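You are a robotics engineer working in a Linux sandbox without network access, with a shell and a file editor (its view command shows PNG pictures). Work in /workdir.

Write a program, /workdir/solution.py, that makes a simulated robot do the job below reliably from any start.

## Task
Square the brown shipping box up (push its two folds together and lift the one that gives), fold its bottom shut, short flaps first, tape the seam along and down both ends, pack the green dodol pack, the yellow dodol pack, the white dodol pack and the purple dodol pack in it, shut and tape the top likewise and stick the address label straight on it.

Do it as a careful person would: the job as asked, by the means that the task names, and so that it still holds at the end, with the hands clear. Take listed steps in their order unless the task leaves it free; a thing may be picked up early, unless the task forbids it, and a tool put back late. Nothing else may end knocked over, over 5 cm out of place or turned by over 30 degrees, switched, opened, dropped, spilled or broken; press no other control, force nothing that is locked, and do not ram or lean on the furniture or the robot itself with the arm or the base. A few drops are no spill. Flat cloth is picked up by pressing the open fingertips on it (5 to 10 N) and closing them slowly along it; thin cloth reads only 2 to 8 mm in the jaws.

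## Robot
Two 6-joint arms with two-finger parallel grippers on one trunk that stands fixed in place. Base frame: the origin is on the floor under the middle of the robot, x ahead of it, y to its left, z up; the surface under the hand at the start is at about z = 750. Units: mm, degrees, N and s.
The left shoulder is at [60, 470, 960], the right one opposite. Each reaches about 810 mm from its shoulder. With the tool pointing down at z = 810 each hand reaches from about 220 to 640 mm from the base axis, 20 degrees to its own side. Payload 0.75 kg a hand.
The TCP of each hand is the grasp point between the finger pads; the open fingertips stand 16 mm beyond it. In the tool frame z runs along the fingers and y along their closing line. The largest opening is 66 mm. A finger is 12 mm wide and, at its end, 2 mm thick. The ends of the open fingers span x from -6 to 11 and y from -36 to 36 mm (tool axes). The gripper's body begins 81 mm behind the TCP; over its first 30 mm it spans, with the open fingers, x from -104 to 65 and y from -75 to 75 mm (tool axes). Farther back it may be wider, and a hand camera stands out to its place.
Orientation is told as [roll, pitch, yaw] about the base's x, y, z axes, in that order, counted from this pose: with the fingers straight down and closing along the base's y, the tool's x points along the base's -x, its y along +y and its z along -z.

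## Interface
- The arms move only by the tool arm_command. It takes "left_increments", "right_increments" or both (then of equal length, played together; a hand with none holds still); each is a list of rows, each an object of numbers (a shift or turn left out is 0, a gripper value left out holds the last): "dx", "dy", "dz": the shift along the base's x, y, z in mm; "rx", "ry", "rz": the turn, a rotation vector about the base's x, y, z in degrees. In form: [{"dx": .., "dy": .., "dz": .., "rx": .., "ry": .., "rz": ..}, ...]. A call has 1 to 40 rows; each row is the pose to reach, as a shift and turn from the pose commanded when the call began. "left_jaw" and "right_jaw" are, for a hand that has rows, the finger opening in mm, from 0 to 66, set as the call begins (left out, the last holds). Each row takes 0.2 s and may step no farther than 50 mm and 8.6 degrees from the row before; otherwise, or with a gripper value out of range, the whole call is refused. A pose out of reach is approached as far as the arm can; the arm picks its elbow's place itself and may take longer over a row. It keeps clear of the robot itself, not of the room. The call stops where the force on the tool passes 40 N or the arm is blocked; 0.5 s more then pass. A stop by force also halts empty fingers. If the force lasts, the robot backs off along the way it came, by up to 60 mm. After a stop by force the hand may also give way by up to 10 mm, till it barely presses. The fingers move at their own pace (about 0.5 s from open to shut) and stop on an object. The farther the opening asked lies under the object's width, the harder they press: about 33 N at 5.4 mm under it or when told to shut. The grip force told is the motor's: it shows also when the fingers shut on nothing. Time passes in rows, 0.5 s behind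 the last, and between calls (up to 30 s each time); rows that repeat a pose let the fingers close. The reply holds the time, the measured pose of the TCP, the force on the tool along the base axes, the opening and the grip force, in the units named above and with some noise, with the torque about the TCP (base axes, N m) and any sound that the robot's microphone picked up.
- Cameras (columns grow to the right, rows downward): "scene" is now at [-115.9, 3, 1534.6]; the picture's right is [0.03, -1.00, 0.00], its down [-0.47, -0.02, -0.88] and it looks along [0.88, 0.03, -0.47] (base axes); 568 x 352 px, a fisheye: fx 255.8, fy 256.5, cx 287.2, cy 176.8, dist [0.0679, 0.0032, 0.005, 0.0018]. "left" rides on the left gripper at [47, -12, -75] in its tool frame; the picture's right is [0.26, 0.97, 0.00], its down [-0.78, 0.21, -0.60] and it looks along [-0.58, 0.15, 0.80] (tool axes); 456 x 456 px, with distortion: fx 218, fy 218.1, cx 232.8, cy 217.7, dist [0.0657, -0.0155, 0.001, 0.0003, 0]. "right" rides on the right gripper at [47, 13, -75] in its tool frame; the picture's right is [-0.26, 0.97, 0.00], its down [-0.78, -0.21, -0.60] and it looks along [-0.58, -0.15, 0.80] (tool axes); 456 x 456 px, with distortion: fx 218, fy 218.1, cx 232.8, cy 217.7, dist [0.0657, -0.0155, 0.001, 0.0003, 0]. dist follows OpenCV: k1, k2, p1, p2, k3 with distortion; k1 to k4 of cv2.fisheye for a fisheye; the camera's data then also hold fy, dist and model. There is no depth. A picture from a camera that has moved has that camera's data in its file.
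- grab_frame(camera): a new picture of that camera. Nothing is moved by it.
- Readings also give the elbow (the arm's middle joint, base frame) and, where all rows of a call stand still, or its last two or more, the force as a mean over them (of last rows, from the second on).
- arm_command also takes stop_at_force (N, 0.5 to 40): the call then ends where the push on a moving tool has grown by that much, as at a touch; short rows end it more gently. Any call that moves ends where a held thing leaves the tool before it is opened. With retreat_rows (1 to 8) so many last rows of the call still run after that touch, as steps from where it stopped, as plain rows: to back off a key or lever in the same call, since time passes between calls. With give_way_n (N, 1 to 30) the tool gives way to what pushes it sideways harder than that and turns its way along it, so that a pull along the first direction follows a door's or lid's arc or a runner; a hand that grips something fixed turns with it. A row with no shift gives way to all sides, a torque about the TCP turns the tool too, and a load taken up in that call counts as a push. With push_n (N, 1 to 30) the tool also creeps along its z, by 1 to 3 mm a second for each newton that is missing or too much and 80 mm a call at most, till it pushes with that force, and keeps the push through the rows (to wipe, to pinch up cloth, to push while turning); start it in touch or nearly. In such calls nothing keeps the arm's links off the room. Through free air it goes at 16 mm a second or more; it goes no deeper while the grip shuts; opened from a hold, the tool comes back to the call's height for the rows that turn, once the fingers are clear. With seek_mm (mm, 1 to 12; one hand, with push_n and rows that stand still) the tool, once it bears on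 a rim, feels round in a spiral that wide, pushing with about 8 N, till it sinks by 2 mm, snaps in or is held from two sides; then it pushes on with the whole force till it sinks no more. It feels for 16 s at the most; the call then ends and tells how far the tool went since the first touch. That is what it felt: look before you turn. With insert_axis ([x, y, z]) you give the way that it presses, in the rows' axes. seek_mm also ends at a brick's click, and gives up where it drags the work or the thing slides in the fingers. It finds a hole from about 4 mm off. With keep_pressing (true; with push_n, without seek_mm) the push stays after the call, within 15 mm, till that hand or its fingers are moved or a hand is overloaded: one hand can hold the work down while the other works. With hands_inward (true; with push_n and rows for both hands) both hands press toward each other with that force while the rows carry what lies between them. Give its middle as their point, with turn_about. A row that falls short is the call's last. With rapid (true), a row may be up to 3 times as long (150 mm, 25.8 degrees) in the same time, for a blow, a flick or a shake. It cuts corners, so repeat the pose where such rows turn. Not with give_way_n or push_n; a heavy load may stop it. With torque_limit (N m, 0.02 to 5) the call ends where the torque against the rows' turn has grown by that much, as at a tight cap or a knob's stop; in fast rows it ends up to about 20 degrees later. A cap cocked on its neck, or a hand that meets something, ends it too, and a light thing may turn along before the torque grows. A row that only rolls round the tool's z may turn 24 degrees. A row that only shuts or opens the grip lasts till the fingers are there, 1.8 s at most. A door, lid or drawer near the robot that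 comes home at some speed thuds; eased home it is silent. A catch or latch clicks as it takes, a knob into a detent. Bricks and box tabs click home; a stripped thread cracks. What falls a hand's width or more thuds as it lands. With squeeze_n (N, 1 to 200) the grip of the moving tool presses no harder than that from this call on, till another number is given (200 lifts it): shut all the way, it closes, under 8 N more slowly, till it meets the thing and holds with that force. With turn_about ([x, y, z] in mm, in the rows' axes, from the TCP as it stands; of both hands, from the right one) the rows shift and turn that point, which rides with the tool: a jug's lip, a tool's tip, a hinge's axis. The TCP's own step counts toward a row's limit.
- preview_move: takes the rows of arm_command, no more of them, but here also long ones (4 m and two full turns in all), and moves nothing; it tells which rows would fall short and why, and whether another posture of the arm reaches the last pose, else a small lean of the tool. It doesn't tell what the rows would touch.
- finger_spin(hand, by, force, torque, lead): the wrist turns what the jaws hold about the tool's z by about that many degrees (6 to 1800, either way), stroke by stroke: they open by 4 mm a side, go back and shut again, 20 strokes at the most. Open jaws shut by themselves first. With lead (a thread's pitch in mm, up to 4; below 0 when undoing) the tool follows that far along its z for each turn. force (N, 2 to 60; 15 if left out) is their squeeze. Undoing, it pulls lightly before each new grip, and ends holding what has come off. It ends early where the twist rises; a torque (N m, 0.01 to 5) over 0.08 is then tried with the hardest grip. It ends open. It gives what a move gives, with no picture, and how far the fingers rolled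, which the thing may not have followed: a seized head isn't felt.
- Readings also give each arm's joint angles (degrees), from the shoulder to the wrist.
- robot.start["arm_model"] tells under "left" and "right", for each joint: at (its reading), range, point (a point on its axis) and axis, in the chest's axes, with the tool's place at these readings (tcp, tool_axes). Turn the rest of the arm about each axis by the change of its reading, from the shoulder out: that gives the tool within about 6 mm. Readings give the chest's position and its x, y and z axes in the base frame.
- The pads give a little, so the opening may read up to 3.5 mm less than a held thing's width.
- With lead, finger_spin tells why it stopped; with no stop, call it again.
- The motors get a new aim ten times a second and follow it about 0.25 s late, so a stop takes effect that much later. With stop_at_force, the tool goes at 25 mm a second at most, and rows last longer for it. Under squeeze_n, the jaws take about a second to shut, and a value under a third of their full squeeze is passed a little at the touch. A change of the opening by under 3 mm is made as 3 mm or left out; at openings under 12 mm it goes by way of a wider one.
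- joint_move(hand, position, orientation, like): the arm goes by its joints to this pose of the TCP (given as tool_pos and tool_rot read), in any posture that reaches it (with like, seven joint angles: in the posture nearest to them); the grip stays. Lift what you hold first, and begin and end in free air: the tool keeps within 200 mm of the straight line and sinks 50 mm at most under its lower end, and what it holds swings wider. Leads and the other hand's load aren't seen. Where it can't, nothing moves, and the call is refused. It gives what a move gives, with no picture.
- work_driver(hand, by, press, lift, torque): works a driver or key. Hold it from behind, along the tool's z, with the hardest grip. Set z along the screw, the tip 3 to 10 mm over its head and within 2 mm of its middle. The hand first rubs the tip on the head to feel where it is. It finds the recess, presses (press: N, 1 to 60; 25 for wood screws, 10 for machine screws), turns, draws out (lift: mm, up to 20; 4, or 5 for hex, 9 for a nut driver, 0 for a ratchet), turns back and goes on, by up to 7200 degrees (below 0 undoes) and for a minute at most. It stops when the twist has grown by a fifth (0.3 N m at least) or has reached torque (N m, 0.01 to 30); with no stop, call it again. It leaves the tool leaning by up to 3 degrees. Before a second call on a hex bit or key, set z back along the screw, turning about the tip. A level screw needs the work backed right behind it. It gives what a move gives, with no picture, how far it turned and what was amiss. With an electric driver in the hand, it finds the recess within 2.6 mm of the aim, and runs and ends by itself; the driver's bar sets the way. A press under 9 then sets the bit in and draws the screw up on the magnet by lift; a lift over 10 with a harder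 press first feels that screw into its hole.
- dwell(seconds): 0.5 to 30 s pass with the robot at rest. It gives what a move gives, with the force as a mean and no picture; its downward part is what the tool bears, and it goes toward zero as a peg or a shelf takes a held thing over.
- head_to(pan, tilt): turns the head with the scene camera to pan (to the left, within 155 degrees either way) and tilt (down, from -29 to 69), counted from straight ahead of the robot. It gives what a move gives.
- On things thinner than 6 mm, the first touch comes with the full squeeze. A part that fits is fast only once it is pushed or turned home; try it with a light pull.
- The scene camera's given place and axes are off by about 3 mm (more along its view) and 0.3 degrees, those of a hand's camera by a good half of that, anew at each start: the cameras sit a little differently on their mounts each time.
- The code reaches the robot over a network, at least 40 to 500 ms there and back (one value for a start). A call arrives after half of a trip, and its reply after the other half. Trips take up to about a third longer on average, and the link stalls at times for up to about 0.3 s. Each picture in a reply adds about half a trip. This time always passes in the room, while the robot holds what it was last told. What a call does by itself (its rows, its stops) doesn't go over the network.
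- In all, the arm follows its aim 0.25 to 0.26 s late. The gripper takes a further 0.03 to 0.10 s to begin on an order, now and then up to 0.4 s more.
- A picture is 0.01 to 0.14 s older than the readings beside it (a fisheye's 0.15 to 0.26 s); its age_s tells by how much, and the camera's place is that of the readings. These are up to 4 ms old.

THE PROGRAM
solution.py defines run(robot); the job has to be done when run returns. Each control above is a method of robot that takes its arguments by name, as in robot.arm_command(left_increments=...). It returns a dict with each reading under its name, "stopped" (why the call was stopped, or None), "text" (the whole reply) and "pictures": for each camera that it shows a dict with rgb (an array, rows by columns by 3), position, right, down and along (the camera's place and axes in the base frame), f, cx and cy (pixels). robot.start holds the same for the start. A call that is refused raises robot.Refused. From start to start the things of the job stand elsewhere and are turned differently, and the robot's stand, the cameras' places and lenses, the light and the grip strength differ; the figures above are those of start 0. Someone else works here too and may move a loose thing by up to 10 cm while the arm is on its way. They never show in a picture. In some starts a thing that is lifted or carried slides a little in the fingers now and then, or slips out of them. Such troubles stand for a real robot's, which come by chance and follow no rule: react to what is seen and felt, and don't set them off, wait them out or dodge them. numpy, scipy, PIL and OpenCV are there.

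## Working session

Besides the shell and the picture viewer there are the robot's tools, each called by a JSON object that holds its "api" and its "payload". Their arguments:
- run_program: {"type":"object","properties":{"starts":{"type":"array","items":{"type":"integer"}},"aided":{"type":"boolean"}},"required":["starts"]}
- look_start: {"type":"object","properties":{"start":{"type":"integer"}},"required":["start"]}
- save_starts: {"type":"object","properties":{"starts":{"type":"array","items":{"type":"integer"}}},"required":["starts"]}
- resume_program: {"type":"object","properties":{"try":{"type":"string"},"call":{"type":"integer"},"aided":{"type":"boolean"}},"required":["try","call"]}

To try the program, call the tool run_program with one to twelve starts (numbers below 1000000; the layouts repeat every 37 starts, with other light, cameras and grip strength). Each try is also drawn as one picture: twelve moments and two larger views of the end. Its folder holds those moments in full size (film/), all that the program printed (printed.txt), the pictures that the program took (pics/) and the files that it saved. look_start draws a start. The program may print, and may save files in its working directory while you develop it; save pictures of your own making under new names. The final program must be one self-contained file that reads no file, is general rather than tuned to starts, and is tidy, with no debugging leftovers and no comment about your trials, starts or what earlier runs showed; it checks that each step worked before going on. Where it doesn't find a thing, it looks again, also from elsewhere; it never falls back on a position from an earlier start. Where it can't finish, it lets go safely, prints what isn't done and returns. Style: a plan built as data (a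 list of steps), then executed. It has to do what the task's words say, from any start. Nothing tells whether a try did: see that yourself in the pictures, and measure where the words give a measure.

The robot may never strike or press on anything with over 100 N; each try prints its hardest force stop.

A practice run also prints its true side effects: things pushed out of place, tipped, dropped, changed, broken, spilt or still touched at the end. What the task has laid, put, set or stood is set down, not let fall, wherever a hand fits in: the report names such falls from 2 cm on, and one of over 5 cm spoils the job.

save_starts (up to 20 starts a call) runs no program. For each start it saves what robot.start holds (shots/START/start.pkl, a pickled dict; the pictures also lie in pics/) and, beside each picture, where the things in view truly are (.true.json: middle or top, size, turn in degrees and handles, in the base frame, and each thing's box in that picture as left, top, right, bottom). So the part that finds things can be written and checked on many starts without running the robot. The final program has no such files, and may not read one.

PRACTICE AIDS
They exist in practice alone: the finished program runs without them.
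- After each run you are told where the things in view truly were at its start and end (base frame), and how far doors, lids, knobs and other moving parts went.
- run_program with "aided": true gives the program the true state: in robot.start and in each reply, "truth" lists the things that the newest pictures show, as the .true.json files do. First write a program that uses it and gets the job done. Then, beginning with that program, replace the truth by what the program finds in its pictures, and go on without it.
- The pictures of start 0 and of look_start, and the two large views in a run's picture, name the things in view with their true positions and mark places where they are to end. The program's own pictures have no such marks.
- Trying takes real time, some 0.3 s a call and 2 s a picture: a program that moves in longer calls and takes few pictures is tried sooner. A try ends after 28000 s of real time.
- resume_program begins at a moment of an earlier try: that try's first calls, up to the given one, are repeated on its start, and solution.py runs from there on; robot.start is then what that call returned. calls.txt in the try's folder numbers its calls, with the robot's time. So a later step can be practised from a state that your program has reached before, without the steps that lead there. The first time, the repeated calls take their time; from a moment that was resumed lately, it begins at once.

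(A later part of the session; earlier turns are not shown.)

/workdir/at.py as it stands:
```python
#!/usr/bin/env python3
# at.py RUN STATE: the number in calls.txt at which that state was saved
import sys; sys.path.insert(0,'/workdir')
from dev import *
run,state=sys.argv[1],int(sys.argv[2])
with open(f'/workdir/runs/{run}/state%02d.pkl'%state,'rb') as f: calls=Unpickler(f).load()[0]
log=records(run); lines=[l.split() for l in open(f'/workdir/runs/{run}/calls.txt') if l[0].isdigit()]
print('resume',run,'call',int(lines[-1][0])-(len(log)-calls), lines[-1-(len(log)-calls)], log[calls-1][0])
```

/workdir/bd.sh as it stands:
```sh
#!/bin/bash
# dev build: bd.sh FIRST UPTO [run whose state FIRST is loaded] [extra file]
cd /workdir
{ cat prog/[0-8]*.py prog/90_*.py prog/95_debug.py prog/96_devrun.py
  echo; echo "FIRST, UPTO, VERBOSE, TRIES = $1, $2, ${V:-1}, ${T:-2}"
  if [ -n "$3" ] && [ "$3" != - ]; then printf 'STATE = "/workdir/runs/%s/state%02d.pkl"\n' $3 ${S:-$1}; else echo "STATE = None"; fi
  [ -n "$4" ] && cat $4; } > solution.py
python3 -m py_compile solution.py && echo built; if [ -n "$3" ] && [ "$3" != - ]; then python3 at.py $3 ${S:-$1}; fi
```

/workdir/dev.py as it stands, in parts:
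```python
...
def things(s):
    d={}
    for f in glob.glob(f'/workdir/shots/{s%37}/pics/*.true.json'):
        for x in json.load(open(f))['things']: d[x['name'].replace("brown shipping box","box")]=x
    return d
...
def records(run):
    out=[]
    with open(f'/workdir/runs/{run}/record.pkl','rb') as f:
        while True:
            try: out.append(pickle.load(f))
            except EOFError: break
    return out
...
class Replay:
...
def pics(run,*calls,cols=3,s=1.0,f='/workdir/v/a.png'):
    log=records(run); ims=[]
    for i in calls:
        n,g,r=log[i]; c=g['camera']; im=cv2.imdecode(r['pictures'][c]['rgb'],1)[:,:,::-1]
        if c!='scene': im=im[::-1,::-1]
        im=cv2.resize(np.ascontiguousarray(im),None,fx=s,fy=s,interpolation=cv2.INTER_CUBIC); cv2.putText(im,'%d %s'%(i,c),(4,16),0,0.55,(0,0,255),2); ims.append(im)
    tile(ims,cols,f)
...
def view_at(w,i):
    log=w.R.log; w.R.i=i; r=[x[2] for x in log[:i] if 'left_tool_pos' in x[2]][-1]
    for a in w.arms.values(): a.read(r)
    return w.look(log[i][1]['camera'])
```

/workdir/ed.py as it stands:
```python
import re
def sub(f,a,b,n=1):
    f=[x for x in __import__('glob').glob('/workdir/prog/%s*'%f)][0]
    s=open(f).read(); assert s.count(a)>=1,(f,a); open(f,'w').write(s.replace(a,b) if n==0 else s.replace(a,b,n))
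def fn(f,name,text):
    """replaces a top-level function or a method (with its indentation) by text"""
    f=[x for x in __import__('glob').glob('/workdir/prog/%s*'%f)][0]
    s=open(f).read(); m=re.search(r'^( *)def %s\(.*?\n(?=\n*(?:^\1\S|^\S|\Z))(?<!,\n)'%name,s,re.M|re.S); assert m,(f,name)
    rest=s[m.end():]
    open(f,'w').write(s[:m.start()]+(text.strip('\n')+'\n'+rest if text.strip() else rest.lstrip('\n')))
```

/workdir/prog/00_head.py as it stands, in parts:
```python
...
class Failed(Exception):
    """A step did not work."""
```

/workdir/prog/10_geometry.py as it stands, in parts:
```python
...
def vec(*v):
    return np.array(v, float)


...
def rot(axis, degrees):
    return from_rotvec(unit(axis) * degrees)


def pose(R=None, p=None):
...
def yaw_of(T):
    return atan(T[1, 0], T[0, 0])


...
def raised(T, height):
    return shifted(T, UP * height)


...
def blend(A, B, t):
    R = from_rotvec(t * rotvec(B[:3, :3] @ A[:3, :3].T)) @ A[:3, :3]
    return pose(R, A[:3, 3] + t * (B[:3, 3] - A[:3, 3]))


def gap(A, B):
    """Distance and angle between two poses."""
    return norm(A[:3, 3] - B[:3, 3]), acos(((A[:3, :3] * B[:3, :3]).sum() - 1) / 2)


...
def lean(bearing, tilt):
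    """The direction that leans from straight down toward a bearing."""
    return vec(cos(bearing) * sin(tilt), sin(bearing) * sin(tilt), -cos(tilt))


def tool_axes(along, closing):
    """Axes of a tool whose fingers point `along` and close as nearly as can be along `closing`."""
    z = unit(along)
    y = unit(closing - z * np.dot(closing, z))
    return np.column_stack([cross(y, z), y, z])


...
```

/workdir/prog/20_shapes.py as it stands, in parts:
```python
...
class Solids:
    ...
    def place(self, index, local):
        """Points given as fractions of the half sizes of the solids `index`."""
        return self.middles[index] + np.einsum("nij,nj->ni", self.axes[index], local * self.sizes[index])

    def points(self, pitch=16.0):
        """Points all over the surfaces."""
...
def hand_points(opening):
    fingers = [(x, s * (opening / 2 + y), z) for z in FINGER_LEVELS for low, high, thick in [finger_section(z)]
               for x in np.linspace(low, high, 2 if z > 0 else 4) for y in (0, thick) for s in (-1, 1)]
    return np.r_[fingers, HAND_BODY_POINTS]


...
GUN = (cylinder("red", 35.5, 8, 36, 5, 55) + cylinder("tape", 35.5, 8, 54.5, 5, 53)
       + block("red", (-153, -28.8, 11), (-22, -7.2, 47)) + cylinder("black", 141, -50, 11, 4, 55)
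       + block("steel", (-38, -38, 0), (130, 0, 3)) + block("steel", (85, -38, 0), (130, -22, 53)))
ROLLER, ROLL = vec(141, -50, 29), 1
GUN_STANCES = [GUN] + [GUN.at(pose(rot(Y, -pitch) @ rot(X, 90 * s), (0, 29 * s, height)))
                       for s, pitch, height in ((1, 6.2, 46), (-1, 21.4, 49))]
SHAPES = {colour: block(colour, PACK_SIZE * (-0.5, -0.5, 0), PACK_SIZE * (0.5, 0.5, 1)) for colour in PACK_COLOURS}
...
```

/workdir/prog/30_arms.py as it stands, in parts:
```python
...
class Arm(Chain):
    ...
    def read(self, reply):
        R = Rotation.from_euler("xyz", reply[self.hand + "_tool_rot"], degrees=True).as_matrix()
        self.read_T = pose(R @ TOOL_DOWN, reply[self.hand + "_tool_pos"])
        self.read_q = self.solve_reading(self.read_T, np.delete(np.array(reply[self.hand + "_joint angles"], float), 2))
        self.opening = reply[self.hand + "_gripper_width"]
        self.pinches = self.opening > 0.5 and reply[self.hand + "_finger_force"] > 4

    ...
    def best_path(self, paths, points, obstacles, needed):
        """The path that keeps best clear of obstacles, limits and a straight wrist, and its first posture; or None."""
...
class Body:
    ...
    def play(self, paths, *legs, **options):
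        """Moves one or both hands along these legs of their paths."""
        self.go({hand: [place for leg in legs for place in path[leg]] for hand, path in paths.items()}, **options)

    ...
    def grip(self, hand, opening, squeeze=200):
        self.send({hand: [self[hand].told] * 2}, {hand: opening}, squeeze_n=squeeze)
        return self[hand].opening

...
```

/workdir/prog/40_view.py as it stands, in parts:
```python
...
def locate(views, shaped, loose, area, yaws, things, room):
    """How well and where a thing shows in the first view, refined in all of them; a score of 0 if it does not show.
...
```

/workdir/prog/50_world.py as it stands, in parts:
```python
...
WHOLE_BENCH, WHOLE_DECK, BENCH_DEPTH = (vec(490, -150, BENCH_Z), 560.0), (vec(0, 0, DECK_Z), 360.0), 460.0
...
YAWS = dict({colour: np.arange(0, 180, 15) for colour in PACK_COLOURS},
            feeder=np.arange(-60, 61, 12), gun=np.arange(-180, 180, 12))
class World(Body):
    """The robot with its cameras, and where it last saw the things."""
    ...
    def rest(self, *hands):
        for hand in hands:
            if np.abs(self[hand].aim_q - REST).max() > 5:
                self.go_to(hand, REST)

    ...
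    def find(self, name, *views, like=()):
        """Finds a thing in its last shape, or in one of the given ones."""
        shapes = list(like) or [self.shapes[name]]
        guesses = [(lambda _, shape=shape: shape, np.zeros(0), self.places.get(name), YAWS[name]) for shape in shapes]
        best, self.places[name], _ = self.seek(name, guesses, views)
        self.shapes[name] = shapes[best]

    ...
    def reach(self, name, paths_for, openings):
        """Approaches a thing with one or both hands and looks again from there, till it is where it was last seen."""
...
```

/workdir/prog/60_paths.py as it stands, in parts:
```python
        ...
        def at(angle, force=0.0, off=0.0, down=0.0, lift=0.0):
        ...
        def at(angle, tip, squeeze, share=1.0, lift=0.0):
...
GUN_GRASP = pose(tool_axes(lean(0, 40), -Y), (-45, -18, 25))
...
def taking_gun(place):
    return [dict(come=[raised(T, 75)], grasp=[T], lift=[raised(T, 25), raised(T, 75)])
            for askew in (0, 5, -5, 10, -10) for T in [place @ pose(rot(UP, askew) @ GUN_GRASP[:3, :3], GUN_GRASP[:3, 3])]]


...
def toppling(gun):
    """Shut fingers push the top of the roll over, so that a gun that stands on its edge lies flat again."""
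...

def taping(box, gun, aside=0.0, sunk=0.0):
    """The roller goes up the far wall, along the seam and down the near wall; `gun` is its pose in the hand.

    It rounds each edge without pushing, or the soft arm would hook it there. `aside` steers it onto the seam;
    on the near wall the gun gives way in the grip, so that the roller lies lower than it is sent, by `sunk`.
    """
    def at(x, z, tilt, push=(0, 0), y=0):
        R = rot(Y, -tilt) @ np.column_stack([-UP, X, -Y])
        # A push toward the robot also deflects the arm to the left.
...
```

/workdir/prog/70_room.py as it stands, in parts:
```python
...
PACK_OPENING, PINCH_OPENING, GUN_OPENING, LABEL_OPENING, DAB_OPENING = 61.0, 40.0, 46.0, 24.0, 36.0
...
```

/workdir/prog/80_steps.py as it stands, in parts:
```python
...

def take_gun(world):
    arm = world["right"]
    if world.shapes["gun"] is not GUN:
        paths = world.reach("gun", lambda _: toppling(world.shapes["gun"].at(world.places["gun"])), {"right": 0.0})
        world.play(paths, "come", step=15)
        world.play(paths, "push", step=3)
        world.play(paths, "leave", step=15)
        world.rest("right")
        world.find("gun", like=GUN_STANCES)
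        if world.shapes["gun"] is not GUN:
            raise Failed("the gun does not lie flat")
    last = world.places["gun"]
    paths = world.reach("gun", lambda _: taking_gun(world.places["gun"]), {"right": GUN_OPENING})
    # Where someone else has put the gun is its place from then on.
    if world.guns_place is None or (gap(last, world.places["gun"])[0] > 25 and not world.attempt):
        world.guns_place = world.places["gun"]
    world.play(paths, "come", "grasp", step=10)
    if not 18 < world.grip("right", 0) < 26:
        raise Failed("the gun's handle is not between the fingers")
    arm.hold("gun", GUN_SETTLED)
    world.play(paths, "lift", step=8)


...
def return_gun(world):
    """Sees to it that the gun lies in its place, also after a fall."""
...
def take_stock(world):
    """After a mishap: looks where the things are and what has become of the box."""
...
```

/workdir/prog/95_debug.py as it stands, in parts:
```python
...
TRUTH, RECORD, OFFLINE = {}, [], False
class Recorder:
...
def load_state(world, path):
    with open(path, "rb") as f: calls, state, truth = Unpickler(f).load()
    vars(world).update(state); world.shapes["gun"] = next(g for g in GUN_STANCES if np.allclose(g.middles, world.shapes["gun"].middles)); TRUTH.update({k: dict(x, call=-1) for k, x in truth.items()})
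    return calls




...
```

{"api": "resume_program", "payload": {"try": "091_start21", "call": 503, "aided": true}}

```text
start 21: the program ran to its end; ended at 1749 s after 8 calls; force stops 0; side effects: order soursop is still touched; order ginger is still touched; order coconut is still touched; order yam is still touched; picture: runs/096_start21/film.png
truly, at the start (base frame, mm): brown shipping box middle [436.0, 28.0, 752.0], turned -81.0 degrees; green dodol pack middle [316.0, 300.0, 768.0], turned 13.0 degrees; brown shipping box inside top [394.0, 22.0, 833.0], turned -81.0 degrees; yellow dodol pack middle [302.0, 165.0, 768.0], turned 4.0 degrees; white dodol pack middle [447.0, 279.0, 768.0], turned -177.0 degrees; purple dodol pack middle [429.0, 208.0, 768.0], turned -8.0 degrees; address label middle [587.0, 253.0, 825.0], turned -110.0 degrees; brown shipping box left bottom flap middle [348.0, 46.0, 758.0], turned to 0.0 degrees (shut 90.0, open 0.0); brown shipping box front bottom flap middle [348.0, 15.0, 752.0], turned to 0.0 degrees (shut 90.0, open 0.0); brown shipping box left wall middle [432.0, 58.0, 758.0], turned to 2.0 degrees (shut 90.0, open 0.0); brown shipping box back bottom flap middle [372.0, -143.0, 761.0], turned to 0.0 degrees (shut 90.0, open 0.0); brown shipping box back wall middle [460.0, -130.0, 761.0], turned to 178.0 degrees (shut 90.0, open 0.0); brown shipping box left top flap middle [516.0, 71.0, 758.0], turned to 0.0 degrees (shut 90.0, open 0.0); brown shipping box front top flap middle [524.0, 42.0, 752.0], turned to 0.0 degrees (shut 90.0, open 0.0); brown shipping box back top flap middle [548.0, -116.0, 761.0], turned to 0.0 degrees (shut 90.0, open 0.0); label feeder middle [623.0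, 241.0, 787.0], turned -110.0 degrees
truly, at the end (base frame, mm): brown shipping box middle [385.0, -153.0, 879.0], turned -19.0 degrees; green dodol pack middle [55.0, 79.0, 851.0], turned -90.0 degrees; brown shipping box inside top [412.0, -76.0, 921.0], turned -19.0 degrees; yellow dodol pack middle [-42.0, 80.0, 851.0], turned -90.0 degrees; white dodol pack middle [57.0, 207.0, 851.0], turned -90.0 degrees; purple dodol pack middle [-41.0, 210.0, 851.0], turned -90.0 degrees; address label middle [587.0, 253.0, 825.0], turned -110.0 degrees; red tape gun middle [564.0, -397.0, 812.0], turned -174.0 degrees; brown shipping box front bottom flap middle [399.0, -115.0, 927.0], turned to 90.3 degrees (shut 90.0, open 0.0); brown shipping box right bottom flap middle [481.0, -98.0, 923.0], turned to 90.1 degrees (shut 90.0, open 0.0); brown shipping box front top flap middle [386.0, -153.0, 790.0], turned to 0.8 degrees (shut 90.0, open 0.0); brown shipping box left bottom flap middle [346.0, -54.0, 923.0], turned to 90.0 degrees (shut 90.0, open 0.0); brown shipping box back bottom flap middle [429.0, -38.0, 927.0], turned to 90.3 degrees (shut 90.0, open 0.0); brown shipping box right top flap middle [520.0, -113.0, 794.0], turned to 0.0 degrees (shut 90.0, open 0.0); brown shipping box left wall middle [308.0, -40.0, 879.0], turned to 88.5 degrees (shut 90.0, open 0.0); dodol bar middle [388.0, -672.0, 769.0], turned -87.0 degrees
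truly, parts that move: brown shipping box left bottom flap turns from 90 (shut) to 0 (open) degrees: 0 at the start, 0 to 90 on the way, 90 at the end; brown shipping box front bottom flap turns from 90 (shut) to 0 (open) degrees: 0 at the start, -2.5 to 90.3 on the way, 90.3 at the end; brown shipping box left wall turns from 90 (shut) to 0 (open) degrees: 2 at the start, 2 to 89.2 on the way, 88.5 at the end; brown shipping box back bottom flap turns from 90 (shut) to 0 (open) degrees: 0 at the start, 0 to 90.3 on the way, 90.3 at the end; brown shipping box back wall turns from 90 (shut) to 0 (open) degrees: 178 at the start, 90.8 to 178 on the way, 91.5 at the end; brown shipping box left top flap turns from 90 (shut) to 0 (open) degrees: 0 at the start, 0 to 0 on the way, 0 at the end; brown shipping box front top flap turns from 90 (shut) to 0 (open) degrees: 0 at the start, -1.4 to 5.2 on the way, 0.8 at the end; brown shipping box back top flap turns from 90 (shut) to 0 (open) degrees: 0 at the start, -2.8 to 4.1 on the way, 0.4 at the end
    5 box b 415 -73 -18 sq 93 [82 90 90 90]
Traceback (most recent call last):
  File "solution.py", line 2727, in run
    if "before" in globals(): before(world)
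                              ~~~~~~^^^^^^^
  File "solution.py", line 2749, in before
    def before(world): take_stock(world)
                       ~~~~~~~~~~^^^^^^^
  File "solution.py", line 2514, in take_stock
    world.find(name, view, like=GUN_STANCES if name == "gun" else ())
    ~~~~~~~~~~^^^^^^^^^^^^^^^^^^^^^^^^^^^^^^^^^^^^^^^^^^^^^^^^^^^^^^^
  File "solution.py", line 2698, in find_thing
    find(self, name, *a, **k); T = self.places[name]; P = true_place(name)
    ~~~~^^^^^^^^^^^^^^^^^^^^^
  File "solution.py", line 1176, in find
    best, self.places[name], _ = self.seek(name, guesses, views)
                                 ~~~~~~~~~^^^^^^^^^^^^^^^^^^^^^^
  File "solution.py", line 1170, in seek
    raise Failed(f"cannot find the {name}")
<run_path>.Failed: cannot find the gun
```

```bash
cd /workdir && cat > t5.py <<'E'
from dev import *
run='096_start21'
log=records(run); print([(i,n,a.get('camera')) for i,(n,a,r) in enumerate(log)])
R=Replay(run); w=World(Recorder(R)); load_state(w,'/workdir/runs/091_start21/state86.pkl'); w.R=R
print(w.places['gun'][:3,3],yaw_of(w.places['gun']),w.guns_place[:3,3],w['right'].holds)
cs=[i for i,(n,a,r) in enumerate(log) if n=='grab_frame']
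for c in cs:
    v=view_at(w,c); t=time.time()
    print(c,[x for x in log[c][2]['truth'] if 'gun' in x['name']][:1] if c==cs[0] else '')
    for area in ((w.places['gun'][:3,3],130.),(vec(540,-400,750),130.),WHOLE_BENCH):
        print('  ',[ (lambda r:(round(r[0],2),None if r[1] is None else np.r_[r[1][:2,3],yaw_of(r[1])]))(locate([v],lambda _:s,np.zeros(0),area,YAWS['gun'],w.things('gun'),w.room)) for s in GUN_STANCES])
pics(run,*cs,cols=2,s=1.3)
E
python3 t5.py
```

```text
[(0, 'start', None), (1, 'joint_move', None), (2, 'joint_move', None), (3, 'arm_command', None), (4, 'arm_command', None), (5, 'grab_frame', 'scene'), (6, 'grab_frame', 'scene'), (7, 'arm_command', None), (8, 'grab_frame', 'right')]
[ 514.4 -352.8  750. ] 0.0 [ 483.9 -374.2  750. ] None
5 [{'name': 'red tape gun', 'centre': [564.0, -397.0, 812.0], 'size': [307.0, 125.0, 58.0], 'yaw': -174.0, 'tilt': 90, 'foot_top_z': [748.0, 876.0], 'handles': [[657.0, -387.0, 828.0]]}]
   [(0.0, None), (0.0, None), (0.0, None)]
   [(0.0, None), (0.0, None), (0.0, None)]
   [(0.0, None), (0.0, None), (0.0, None)]
6 
   [(0.0, None), (0.0, None), (0.0, None)]
   [(0.0, None), (0.0, None), (0.0, None)]
   [(0.0, None), (0.0, None), (0.0, None)]
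8 
   [(0.0, None), (0.0, None), (0.0, None)]
   [(0.0, None), (0.0, None), (0.0, None)]
   [(0.0, None), (0.0, None), (0.0, None)]
```

View /workdir/v/a.png

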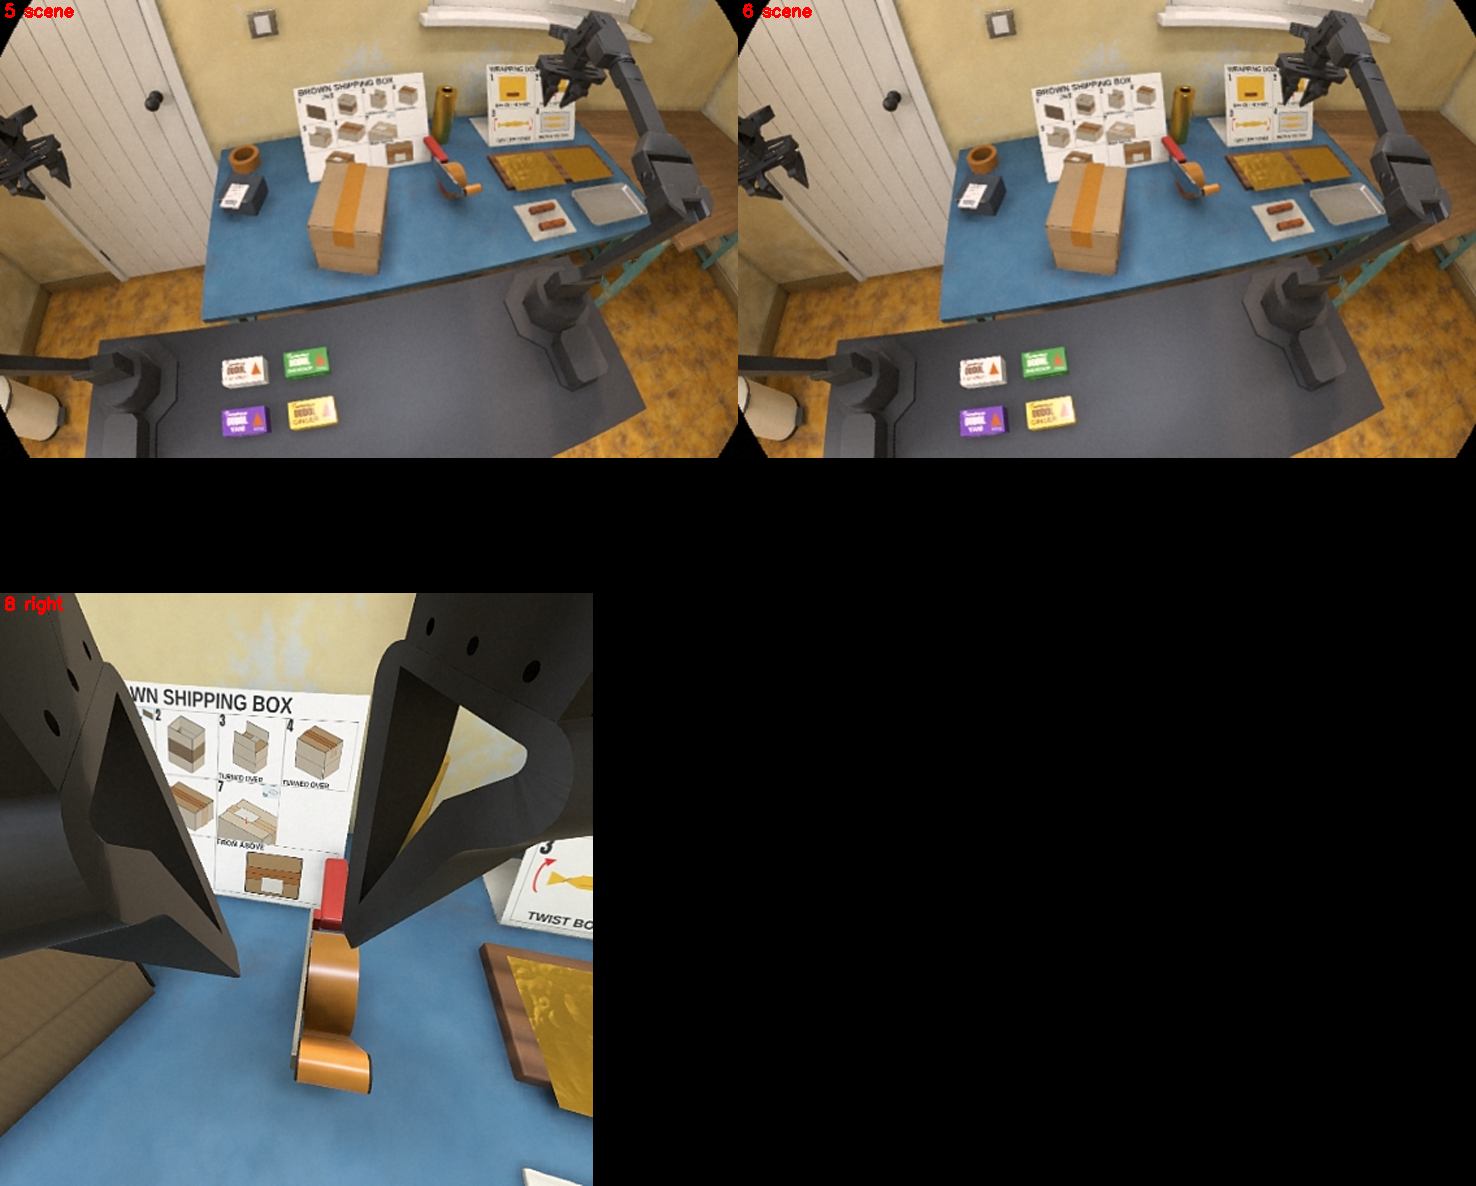

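```bash
cd /workdir && python3 - <<'E'
from dev import *
log=records('091_start21'); last=None
for i in range(455,len(log)):
    n,a,r=log[i]
    g=[x for x in r.get('truth',[]) if 'gun' in x['name']]
    s=g and (g[0]['centre'],g[0]['yaw'],g[0]['tilt'],g[0]['handles'])
    if g and s!=last: print(i,n,r.get('time_s'),r.get('right_tool_pos'),r.get('right_gripper_width'),s,r.get('stopped')); last=s
E
```

```text
455 arm_command 1605.7 [136.5, 40.2, 1008.0] 22.1 ([193.0, 8.0, 1003.0], -20.0, 92, [[107.0, 40.0, 1025.0]]) None
456 arm_command 1606.5 [136.3, 40.4, 1005.0] 22.1 ([193.0, 8.0, 1000.0], -20.0, 92, [[107.0, 40.0, 1022.0]]) None
457 arm_command 1607.2 [136.5, 40.4, 1002.6] 22.3 ([194.0, 8.0, 997.0], -20.0, 92, [[107.0, 40.0, 1020.0]]) None
458 arm_command 1608.0 [136.3, 40.1, 999.1] 22.3 ([194.0, 8.0, 994.0], -20.0, 92, [[107.0, 40.0, 1016.0]]) None
459 arm_command 1608.7 [136.5, 40.0, 996.6] 22.3 ([194.0, 8.0, 991.0], -20.0, 92, [[107.0, 40.0, 1014.0]]) None
460 arm_command 1611.9 [162.5, 27.2, 1032.9] 22.3 ([217.0, -4.0, 1014.0], -20.0, 92, [[138.0, 25.0, 1059.0]]) None
461 arm_command 1614.9 [198.9, 12.1, 1062.7] 22.3 ([247.0, -17.0, 1031.0], -19.0, 92, [[180.0, 7.0, 1094.0]]) None
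462 arm_command 1616.0 [207.0, 9.1, 1068.1] 22.3 ([253.0, -19.0, 1034.0], -18.0, 92, [[189.0, 3.0, 1101.0]]) None
463 arm_command 1617.4 [215.6, 5.0, 1073.9] 22.3 ([260.0, -21.0, 1037.0], -17.0, 93, [[200.0, -2.0, 1108.0]]) None
464 arm_command 1618.6 [223.1, 1.8, 1075.3] 22.3 ([265.0, -24.0, 1036.0], -17.0, 92, [[209.0, -5.0, 1110.0]]) None
465 arm_command 1622.0 [159.1, 26.0, 1065.1] 22.3 ([207.0, 0.0, 1032.0], -15.0, 93, [[142.0, 20.0, 1098.0]]) None
466 arm_command 1625.9 [155.4, -143.5, 1185.7] 22.3 ([188.0, -163.0, 1137.0], -8.0, 93, [[146.0, -154.0, 1222.0]]) None
467 arm_command 1628.9 [155.2, -144.5, 1184.7] 22.3 ([188.0, -165.0, 1136.0], -9.0, 93, [[146.0, -155.0, 1221.0]]) None
468 arm_command 1637.8 [405.8, -473.8, 1133.9] 22.1 ([377.0, -471.0, 1087.0], 137.0, 65, [[415.0, -488.0, 1172.0]]) None
469 arm_command 1644.3 [436.6, -414.7, 851.0] 22.3 ([477.0, -387.0, 793.0], 27.0, 17, [[402.0, -445.0, 782.0]]) None
470 arm_command 1645.3 [436.1, -414.7, 850.7] 0.0 ([483.0, -420.0, 796.0], 33.0, 90, [[408.0, -471.0, 768.0]]) stopped in row 1 (right hand): the held thing left the tool; the commanded pose is now the measured one
```

```bash
cd /workdir && python3 - <<'E'
from dev import *
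for s,pitch in ((1,6.2),(-1,21.4),(-1,6),(-1,-10),(-1,-25)):
    G=GUN.at(pose(rot(Y,-pitch)@rot(X,90*s),(0,29*s,0))); P=G.points(3); print(s,pitch,-P[:,2].min())
E
python3 - <<'E'
from ed import *
sub('20','''GUN_STANCES = [GUN] + [GUN.at(pose(rot(Y, -pitch) @ rot(X, 90 * s), (0, 29 * s, height)))
                       for s, pitch, height in ((1, 6.2, 46), (-1, 21.4, 49))]''','''GUN_STANCES = [GUN] + [GUN.at(pose(rot(Y, -pitch) @ rot(X, 90 * s), (0, 29 * s, height)))
                       for s, pitch, height in ((1, 6, 46), (-1, 21, 49), (-1, 6, 58), (-1, -10, 67))]''')
E
cd /workdir; python3 t5.py
```

```text
1 6.2 45.415299647762026
-1 21.4 49.122546129445595
-1 6 58.729959643425616
-1 -10 68.53875104747803
-1 -25 76.75254383976485
[(0, 'start', None), (1, 'joint_move', None), (2, 'joint_move', None), (3, 'arm_command', None), (4, 'arm_command', None), (5, 'grab_frame', 'scene'), (6, 'grab_frame', 'scene'), (7, 'arm_command', None), (8, 'grab_frame', 'right')]
[ 514.4 -352.8  750. ] 0.0 [ 483.9 -374.2  750. ] None
5 [{'name': 'red tape gun', 'centre': [564.0, -397.0, 812.0], 'size': [307.0, 125.0, 58.0], 'yaw': -174.0, 'tilt': 90, 'foot_top_z': [748.0, 876.0], 'handles': [[657.0, -387.0, 828.0]]}]
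   [(0.0, None), (0.0, None), (0.0, None), (np.float64(1.3), array([ 565. , -395.4, -176.5])), (0.0, None)]
   [(0.0, None), (0.0, None), (0.0, None), (np.float64(1.3), array([ 565.1, -395.4, -176.4])), (0.0, None)]
   [(0.0, None), (0.0, None), (0.0, None), (np.float64(1.37), array([ 565.1, -395.3, -176.4])), (0.0, None)]
6 
   [(0.0, None), (0.0, None), (0.0, None), (np.float64(1.3), array([ 564.8, -395.2, -176.5])), (0.0, None)]
   [(0.0, None), (0.0, None), (0.0, None), (np.float64(1.3), array([ 565. , -395.3, -176.3])), (0.0, None)]
   [(0.0, None), (0.0, None), (0.0, None), (np.float64(1.28), array([ 564.8, -395.2, -176.4])), (0.0, None)]
8 
   [(0.0, None), (0.0, None), (0.0, None), (np.float64(1.3), array([ 557.9, -394. , -174.5])), (np.float64(1.2), array([ 577.8, -393.2, -173.5]))]
   [(0.0, None), (0.0, None), (0.0, None), (np.float64(1.29), array([ 557.9, -394. , -174.5])), (np.float64(1.1), array([ 577.6, -393.3, -173.5]))]
   [(0.0, None), (0.0, None), (0.0, None), (0.0, None), (0.0, None)]
```

```bash
cd /workdir && python3 - <<'E'
from ed import *
sub('20','((1, 6, 46), (-1, 21, 49), (-1, 6, 58), (-1, -10, 67))','((1, 6, 46), (-1, 21, 49), (-1, 4, 60), (-1, -12, 70))')
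E
cat > exp/gun.py <<'E'
def before(world):
    take_stock(world); return_gun(world)
E
S=86 V=1 T=4 ./bd.sh 6 6 091_start21 exp/gun.py
```

```text
built
resume 091_start21 call 503 ['503', '1721.5', 's', 'grab_frame'] grab_frame
```

{"api": "resume_program", "payload": {"try": "091_start21", "call": 503, "aided": true}}

```text
start 21: the program ran to its end; ended at 1728 s after 5 calls; force stops 0; side effects: order soursop is still touched; order ginger is still touched; order coconut is still touched; order yam is still touched; picture: runs/097_start21/film.png
truly, at the start (base frame, mm): brown shipping box middle [436.0, 28.0, 752.0], turned -81.0 degrees; green dodol pack middle [316.0, 300.0, 768.0], turned 13.0 degrees; brown shipping box inside top [394.0, 22.0, 833.0], turned -81.0 degrees; yellow dodol pack middle [302.0, 165.0, 768.0], turned 4.0 degrees; white dodol pack middle [447.0, 279.0, 768.0], turned -177.0 degrees; purple dodol pack middle [429.0, 208.0, 768.0], turned -8.0 degrees; address label middle [587.0, 253.0, 825.0], turned -110.0 degrees; brown shipping box left bottom flap middle [348.0, 46.0, 758.0], turned to 0.0 degrees (shut 90.0, open 0.0); brown shipping box front bottom flap middle [348.0, 15.0, 752.0], turned to 0.0 degrees (shut 90.0, open 0.0); brown shipping box left wall middle [432.0, 58.0, 758.0], turned to 2.0 degrees (shut 90.0, open 0.0); brown shipping box back bottom flap middle [372.0, -143.0, 761.0], turned to 0.0 degrees (shut 90.0, open 0.0); brown shipping box back wall middle [460.0, -130.0, 761.0], turned to 178.0 degrees (shut 90.0, open 0.0); brown shipping box left top flap middle [516.0, 71.0, 758.0], turned to 0.0 degrees (shut 90.0, open 0.0); brown shipping box front top flap middle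 [524.0, 42.0, 752.0], turned to 0.0 degrees (shut 90.0, open 0.0); brown shipping box back top flap middle [548.0, -116.0, 761.0], turned to 0.0 degrees (shut 90.0, open 0.0); label feeder middle [623.0, 241.0, 787.0], turned -110.0 degrees
truly, at the end (base frame, mm): brown shipping box middle [385.0, -153.0, 879.0], turned -19.0 degrees; green dodol pack middle [55.0, 79.0, 851.0], turned -90.0 degrees; brown shipping box inside top [412.0, -76.0, 921.0], turned -19.0 degrees; yellow dodol pack middle [-42.0, 80.0, 851.0], turned -90.0 degrees; white dodol pack middle [57.0, 207.0, 851.0], turned -90.0 degrees; purple dodol pack middle [-41.0, 210.0, 851.0], turned -90.0 degrees; address label middle [587.0, 253.0, 825.0], turned -110.0 degrees; dodol bar middle [388.0, -672.0, 769.0], turned -87.0 degrees; dodol bar middle [322.0, -672.0, 769.0], turned -90.0 degrees; small plastic board middle [355.0, -672.0, 754.0], turned -90.0 degrees
truly, parts that move: brown shipping box left bottom flap turns from 90 (shut) to 0 (open) degrees: 0 at the start, 0 to 90 on the way, 90 at the end; brown shipping box front bottom flap turns from 90 (shut) to 0 (open) degrees: 0 at the start, 0 to 90.3 on the way, 90.3 at the end; brown shipping box left wall turns from 90 (shut) to 0 (open) degrees: 2 at the start, 2 to 88.5 on the way, 88.5 at the end; brown shipping box back bottom flap turns from 90 (shut) to 0 (open) degrees: 0 at the start, 0 to 90.3 on the way, 90.3 at the end; brown shipping box back wall turns from 90 (shut) to 0 (open) degrees: 178 at the start, 178 to 178 on the way, 178 at the end; brown shipping box left top flap turns from 90 (shut) to 0 (open) degrees: 0 at the start, 0 to 0 on the way, 0 at the end; brown shipping box front top flap turns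 from 90 (shut) to 0 (open) degrees: 0 at the start, 0 to 0.8 on the way, 0.8 at the end; brown shipping box back top flap turns from 90 (shut) to 0 (open) degrees: 0 at the start, 0 to 0 on the way, 0 at the end
    5 box b 415 -73 -18 sq 93 [82 90 90 90]
Traceback (most recent call last):
  File "solution.py", line 2727, in run
    if "before" in globals(): before(world)
                              ~~~~~~^^^^^^^
  File "solution.py", line 2750, in before
    take_stock(world); return_gun(world)
                       ~~~~~~~~~~^^^^^^^
  File "solution.py", line 2296, in return_gun
    take_gun(world)
    ~~~~~~~~^^^^^^^
  File "solution.py", line 2266, in take_gun
    paths = world.reach("gun", lambda _: taking_gun(world.places["gun"]), {"right": GUN_OPENING})
  File "solution.py", line 1251, in reach
    paths = {hand: self.approach(hand, paths_for(hand), opening, name) for hand, opening in openings.items()}
                   ~~~~~~~~~~~~~^^^^^^^^^^^^^^^^^^^^^^^^^^^^^^^^^^^^^^
  File "solution.py", line 1236, in approach
    raise Failed(f"the {hand} hand has no room or no reach at the {but}")
<run_path>.Failed: the right hand has no room or no reach at the gun
```

```bash
cd /workdir && sed -i "s/run='096_start21'/run='097_start21'/" t5.py && python3 t5.py
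```

```text
[(0, 'start', None), (1, 'joint_move', None), (2, 'joint_move', None), (3, 'arm_command', None), (4, 'arm_command', None), (5, 'grab_frame', 'scene')]
[ 514.4 -352.8  750. ] 0.0 [ 483.9 -374.2  750. ] None
5 []
   [(np.float64(1.96), array([ 575.4, -356.3,  147.8])), (0.0, None), (0.0, None), (0.0, None), (0.0, None)]
   [(np.float64(1.95), array([ 575.3, -356.4,  147.7])), (0.0, None), (0.0, None), (0.0, None), (0.0, None)]
   [(np.float64(1.97), array([ 575.3, -356.5,  147.7])), (0.0, None), (0.0, None), (0.0, None), (0.0, None)]
```

View /workdir/v/a.png

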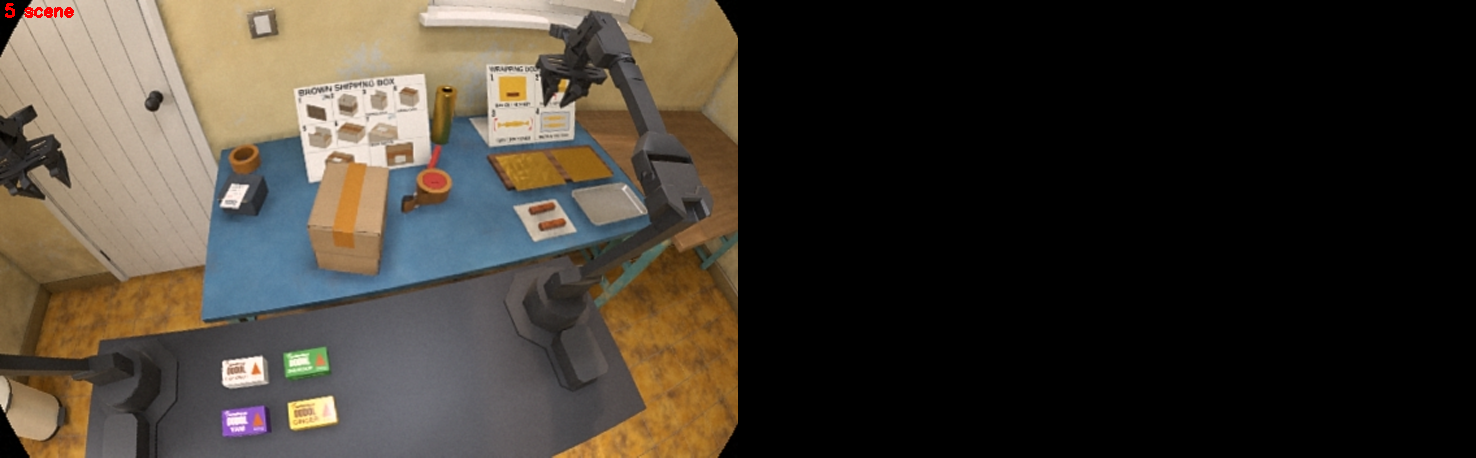

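```bash
cd /workdir && python3 - <<'E'
from ed import *
sub('60','''def taping(box, gun,''','''def swivelling(place, goal):
    """The gun is gripped by its handle, and turned and slid on the bench part of the way to a place."""
    share = 60 / max(60, gap(place, goal)[1])

    def path(tilt, side):
        way = [blend(place, goal, t) @ pose(tool_axes(lean(0, tilt), side * Y), GUN_GRASP[:3, 3])
               for t in np.linspace(0, share, 5)]
        return dict(come=[raised(way[0], 75)], grasp=way[:1], slide=way[1:], leave=[raised(way[-1], 75)])

    return [path(tilt, side) for tilt in (0, -20, 20, -40) for side in (1, -1)]


def taping(box, gun,''')
s=open('prog/80_steps.py').read()
a=s.index('def take_gun(world):'); b=s.index('    last = world.places["gun"]')
s=s[:a]+'''def right_gun(world):
    """Topples and turns a gun that has fallen, till it lies so that it can be taken."""
    for _ in range(6):
        if world.shapes["gun"] is not GUN:
            paths = world.reach("gun", lambda _: toppling(world.shapes["gun"].at(world.places["gun"])), {"right": 0.0})
            world.play(paths, "come", step=15)
            world.play(paths, "push", step=3)
        elif world.guns_place is None or world["right"].best_path(
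                taking_gun(world.places["gun"]), hand_points(GUN_OPENING), world.things("gun") + world.bounds, 1):
            return
        else:
            paths = world.reach("gun", lambda _: swivelling(world.places["gun"], world.guns_place),
                                {"right": GUN_OPENING})
            world.play(paths, "come", "grasp", step=10)
            world.grip("right", 0, squeeze=15)
            world.play(paths, "slide", step=8, turn=4)
            world.grip("right", GUN_OPENING)
        world.play(paths, "leave", step=15)
        world.rest("right")
        world.find("gun", like=GUN_STANCES)
    raise Failed("the gun does not lie so that it can be taken")


def take_gun(world):
    right_gun(world)
    arm = world["right"]
'''+s[b:]
open('prog/80_steps.py','w').write(s)
E
cat > exp/gun.py <<'E'
def before(world):
    f = World.find
    def g(self, name, *a, **k):
        f(self, name, *a, **k)
        if name == "gun": print("  gun", len(RECORD) - 1, [s is self.shapes["gun"] for s in GUN_STANCES].index(True), self.places["gun"][:2, 3], round(yaw_of(self.places["gun"])))
    World.find = g
    take_stock(world); return_gun(world)
E
S=86 V=0 T=4 ./bd.sh 6 6 091_start21 exp/gun.py
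```

```text
built
resume 091_start21 call 503 ['503', '1721.5', 's', 'grab_frame'] grab_frame
```

{"api": "resume_program", "payload": {"try": "091_start21", "call": 503, "aided": true}}

```text
start 21: the program ran to its end; ended at 1796 s after 26 calls; force stops 0; side effects: order soursop is still touched; order ginger is still touched; order coconut is still touched; order yam is still touched; picture: runs/098_start21/film.png
truly, at the start (base frame, mm): brown shipping box middle [436.0, 28.0, 752.0], turned -81.0 degrees; green dodol pack middle [316.0, 300.0, 768.0], turned 13.0 degrees; brown shipping box inside top [394.0, 22.0, 833.0], turned -81.0 degrees; yellow dodol pack middle [302.0, 165.0, 768.0], turned 4.0 degrees; white dodol pack middle [447.0, 279.0, 768.0], turned -177.0 degrees; purple dodol pack middle [429.0, 208.0, 768.0], turned -8.0 degrees; address label middle [587.0, 253.0, 825.0], turned -110.0 degrees; brown shipping box left bottom flap middle [348.0, 46.0, 758.0], turned to 0.0 degrees (shut 90.0, open 0.0); brown shipping box front bottom flap middle [348.0, 15.0, 752.0], turned to 0.0 degrees (shut 90.0, open 0.0); brown shipping box left wall middle [432.0, 58.0, 758.0], turned to 2.0 degrees (shut 90.0, open 0.0); brown shipping box back bottom flap middle [372.0, -143.0, 761.0], turned to 0.0 degrees (shut 90.0, open 0.0); brown shipping box back wall middle [460.0, -130.0, 761.0], turned to 178.0 degrees (shut 90.0, open 0.0); brown shipping box left top flap middle [516.0, 71.0, 758.0], turned to 0.0 degrees (shut 90.0, open 0.0); brown shipping box front top flap middle [524.0, 42.0, 752.0], turned to 0.0 degrees (shut 90.0, open 0.0); brown shipping box back top flap middle [548.0, -116.0, 761.0],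 turned to 0.0 degrees (shut 90.0, open 0.0); label feeder middle [623.0, 241.0, 787.0], turned -110.0 degrees
truly, at the end (base frame, mm): brown shipping box middle [385.0, -153.0, 879.0], turned -19.0 degrees; green dodol pack middle [55.0, 79.0, 851.0], turned -90.0 degrees; brown shipping box inside top [412.0, -76.0, 921.0], turned -19.0 degrees; yellow dodol pack middle [-42.0, 80.0, 851.0], turned -90.0 degrees; white dodol pack middle [57.0, 207.0, 851.0], turned -90.0 degrees; purple dodol pack middle [-41.0, 210.0, 851.0], turned -90.0 degrees; address label middle [587.0, 253.0, 825.0], turned -110.0 degrees; red tape gun middle [475.0, -381.0, 779.0], turned 24.0 degrees; brown shipping box front top flap middle [386.0, -153.0, 790.0], turned to 0.8 degrees (shut 90.0, open 0.0); dodol bar middle [388.0, -672.0, 769.0], turned -87.0 degrees; small plastic board middle [355.0, -672.0, 754.0], turned -90.0 degrees; dodol bar middle [322.0, -672.0, 769.0], turned -90.0 degrees; brown shipping box front bottom flap middle [399.0, -115.0, 927.0], turned to 90.3 degrees (shut 90.0, open 0.0); brown shipping box right top flap middle [520.0, -113.0, 794.0], turned to 0.0 degrees (shut 90.0, open 0.0); gold foil sheet middle [560.0, -730.0, 770.0], its own corners [[475.0, -625.0, 769.0], [475.0, -835.0, 769.0], [645.0, -835.0, 770.0], [645.0, -625.0, 770.0]], 100% lying open; gold foil roll middle [800.0, -467.0, 855.0], turned 90.0 degrees
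truly, parts that move: brown shipping box left bottom flap turns from 90 (shut) to 0 (open) degrees: 0 at the start, 0 to 90 on the way, 90 at the end; brown shipping box front bottom flap turns from 90 (shut) to 0 (open) degrees: 0 at the start, 0 to 90.3 on the way, 90.3 at the end; brown shipping box left wall turns from 90 (shut) to 0 (open) degrees: 2 at the start, 2 to 88.5 on the way, 88.5 at the end; brown shipping box back bottom flap turns from 90 (shut) to 0 (open) degrees: 0 at the start, 0 to 90.3 on the way, 90.3 at the end; brown shipping box back wall turns from 90 (shut) to 0 (open) degrees: 178 at the start, 178 to 178 on the way, 178 at the end; brown shipping box left top flap turns from 90 (shut) to 0 (open) degrees: 0 at the start, 0 to 0 on the way, 0 at the end; brown shipping box front top flap turns from 90 (shut) to 0 (open) degrees: 0 at the start, 0 to 0.8 on the way, 0.8 at the end; brown shipping box back top flap turns from 90 (shut) to 0 (open) degrees: 0 at the start, 0 to 0 on the way, 0 at the end
  gun 5 0 [ 575.3 -356.2] 148
  gun 8 0 [ 573.7 -356.8] 148
  gun 15 0 [ 530.3 -357.6] 89
  gun 17 0 [ 529.7 -357.9] 89
  gun 26 0 [ 479.1 -375.7] 25
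```

{"api": "resume_program", "payload": {"try": "096_start21", "call": 505, "aided": true}}

```text
start 21: the program ran to its end; ended at 1754 s after 8 calls; force stops 0; side effects: order soursop is still touched; order ginger is still touched; order coconut is still touched; order yam is still touched; picture: runs/099_start21/film.png
truly, at the start (base frame, mm): brown shipping box middle [436.0, 28.0, 752.0], turned -81.0 degrees; green dodol pack middle [316.0, 300.0, 768.0], turned 13.0 degrees; brown shipping box inside top [394.0, 22.0, 833.0], turned -81.0 degrees; yellow dodol pack middle [302.0, 165.0, 768.0], turned 4.0 degrees; white dodol pack middle [447.0, 279.0, 768.0], turned -177.0 degrees; purple dodol pack middle [429.0, 208.0, 768.0], turned -8.0 degrees; address label middle [587.0, 253.0, 825.0], turned -110.0 degrees; brown shipping box left bottom flap middle [348.0, 46.0, 758.0], turned to 0.0 degrees (shut 90.0, open 0.0); brown shipping box front bottom flap middle [348.0, 15.0, 752.0], turned to 0.0 degrees (shut 90.0, open 0.0); brown shipping box left wall middle [432.0, 58.0, 758.0], turned to 2.0 degrees (shut 90.0, open 0.0); brown shipping box back bottom flap middle [372.0, -143.0, 761.0], turned to 0.0 degrees (shut 90.0, open 0.0); brown shipping box back wall middle [460.0, -130.0, 761.0], turned to 178.0 degrees (shut 90.0, open 0.0); brown shipping box left top flap middle [516.0, 71.0, 758.0], turned to 0.0 degrees (shut 90.0, open 0.0); brown shipping box front top flap middle [524.0, 42.0, 752.0], turned to 0.0 degrees (shut 90.0, open 0.0); brown shipping box back top flap middle [548.0, -116.0, 761.0], turned to 0.0 degrees (shut 90.0, open 0.0); label feeder middle [623.0, 241.0, 787.0], turned -110.0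 degrees
truly, at the end (base frame, mm): brown shipping box middle [385.0, -153.0, 879.0], turned -19.0 degrees; green dodol pack middle [55.0, 79.0, 851.0], turned -90.0 degrees; brown shipping box inside top [412.0, -76.0, 921.0], turned -19.0 degrees; yellow dodol pack middle [-42.0, 80.0, 851.0], turned -90.0 degrees; white dodol pack middle [57.0, 207.0, 851.0], turned -90.0 degrees; purple dodol pack middle [-41.0, 210.0, 851.0], turned -90.0 degrees; address label middle [587.0, 253.0, 825.0], turned -110.0 degrees; red tape gun middle [502.0, -495.0, 777.0], turned 173.0 degrees; brown shipping box front bottom flap middle [399.0, -115.0, 927.0], turned to 90.3 degrees (shut 90.0, open 0.0); brown shipping box front top flap middle [386.0, -153.0, 790.0], turned to 0.8 degrees (shut 90.0, open 0.0); brown shipping box left bottom flap middle [346.0, -54.0, 923.0], turned to 90.0 degrees (shut 90.0, open 0.0); brown shipping box back bottom flap middle [429.0, -38.0, 927.0], turned to 90.3 degrees (shut 90.0, open 0.0); brown shipping box right top flap middle [520.0, -113.0, 794.0], turned to 0.0 degrees (shut 90.0, open 0.0); dodol bar middle [388.0, -672.0, 769.0], turned -87.0 degrees; brown shipping box left wall middle [308.0, -40.0, 879.0], turned to 88.5 degrees (shut 90.0, open 0.0); dodol bar middle [322.0, -672.0, 769.0], turned -90.0 degrees
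truly, parts that move: brown shipping box left bottom flap turns from 90 (shut) to 0 (open) degrees: 0 at the start, 0 to 90 on the way, 90 at the end; brown shipping box front bottom flap turns from 90 (shut) to 0 (open) degrees: 0 at the start, 0 to 90.3 on the way, 90.3 at the end; brown shipping box left wall turns from 90 (shut) to 0 (open) degrees: 2 at the start, 2 to 88.5 on the way, 88.5 at the end; brown shipping box back bottom flap turns from 90 (shut) to 0 (open) degrees: 0 at the start, 0 to 90.3 on the way, 90.3 at the end; brown shipping box back wall turns from 90 (shut) to 0 (open) degrees: 178 at the start, 178 to 178 on the way, 178 at the end; brown shipping box left top flap turns from 90 (shut) to 0 (open) degrees: 0 at the start, 0 to 0 on the way, 0 at the end; brown shipping box front top flap turns from 90 (shut) to 0 (open) degrees: 0 at the start, 0 to 0.8 on the way, 0.8 at the end; brown shipping box back top flap turns from 90 (shut) to 0 (open) degrees: 0 at the start, 0 to 0 on the way, 0 at the end
Traceback (most recent call last):
  File "solution.py", line 2754, in run
    if "before" in globals(): before(world)
                              ~~~~~~^^^^^^^
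  File "solution.py", line 2782, in before
    take_stock(world); return_gun(world)
    ~~~~~~~~~~^^^^^^^
  File "solution.py", line 2541, in take_stock
    world.find(name, view, like=GUN_STANCES if name == "gun" else ())
    ~~~~~~~~~~^^^^^^^^^^^^^^^^^^^^^^^^^^^^^^^^^^^^^^^^^^^^^^^^^^^^^^^
  File "solution.py", line 2779, in g
    f(self, name, *a, **k)
    ~^^^^^^^^^^^^^^^^^^^^^
  File "solution.py", line 2725, in find_thing
    find(self, name, *a, **k); T = self.places[name]; P = true_place(name)
    ~~~~^^^^^^^^^^^^^^^^^^^^^
  File "solution.py", line 1176, in find
    best, self.places[name], _ = self.seek(name, guesses, views)
                                 ~~~~~~~~~^^^^^^^^^^^^^^^^^^^^^^
  File "solution.py", line 1170, in seek
    raise Failed(f"cannot find the {name}")
<run_path>.Failed: cannot find the gun
```

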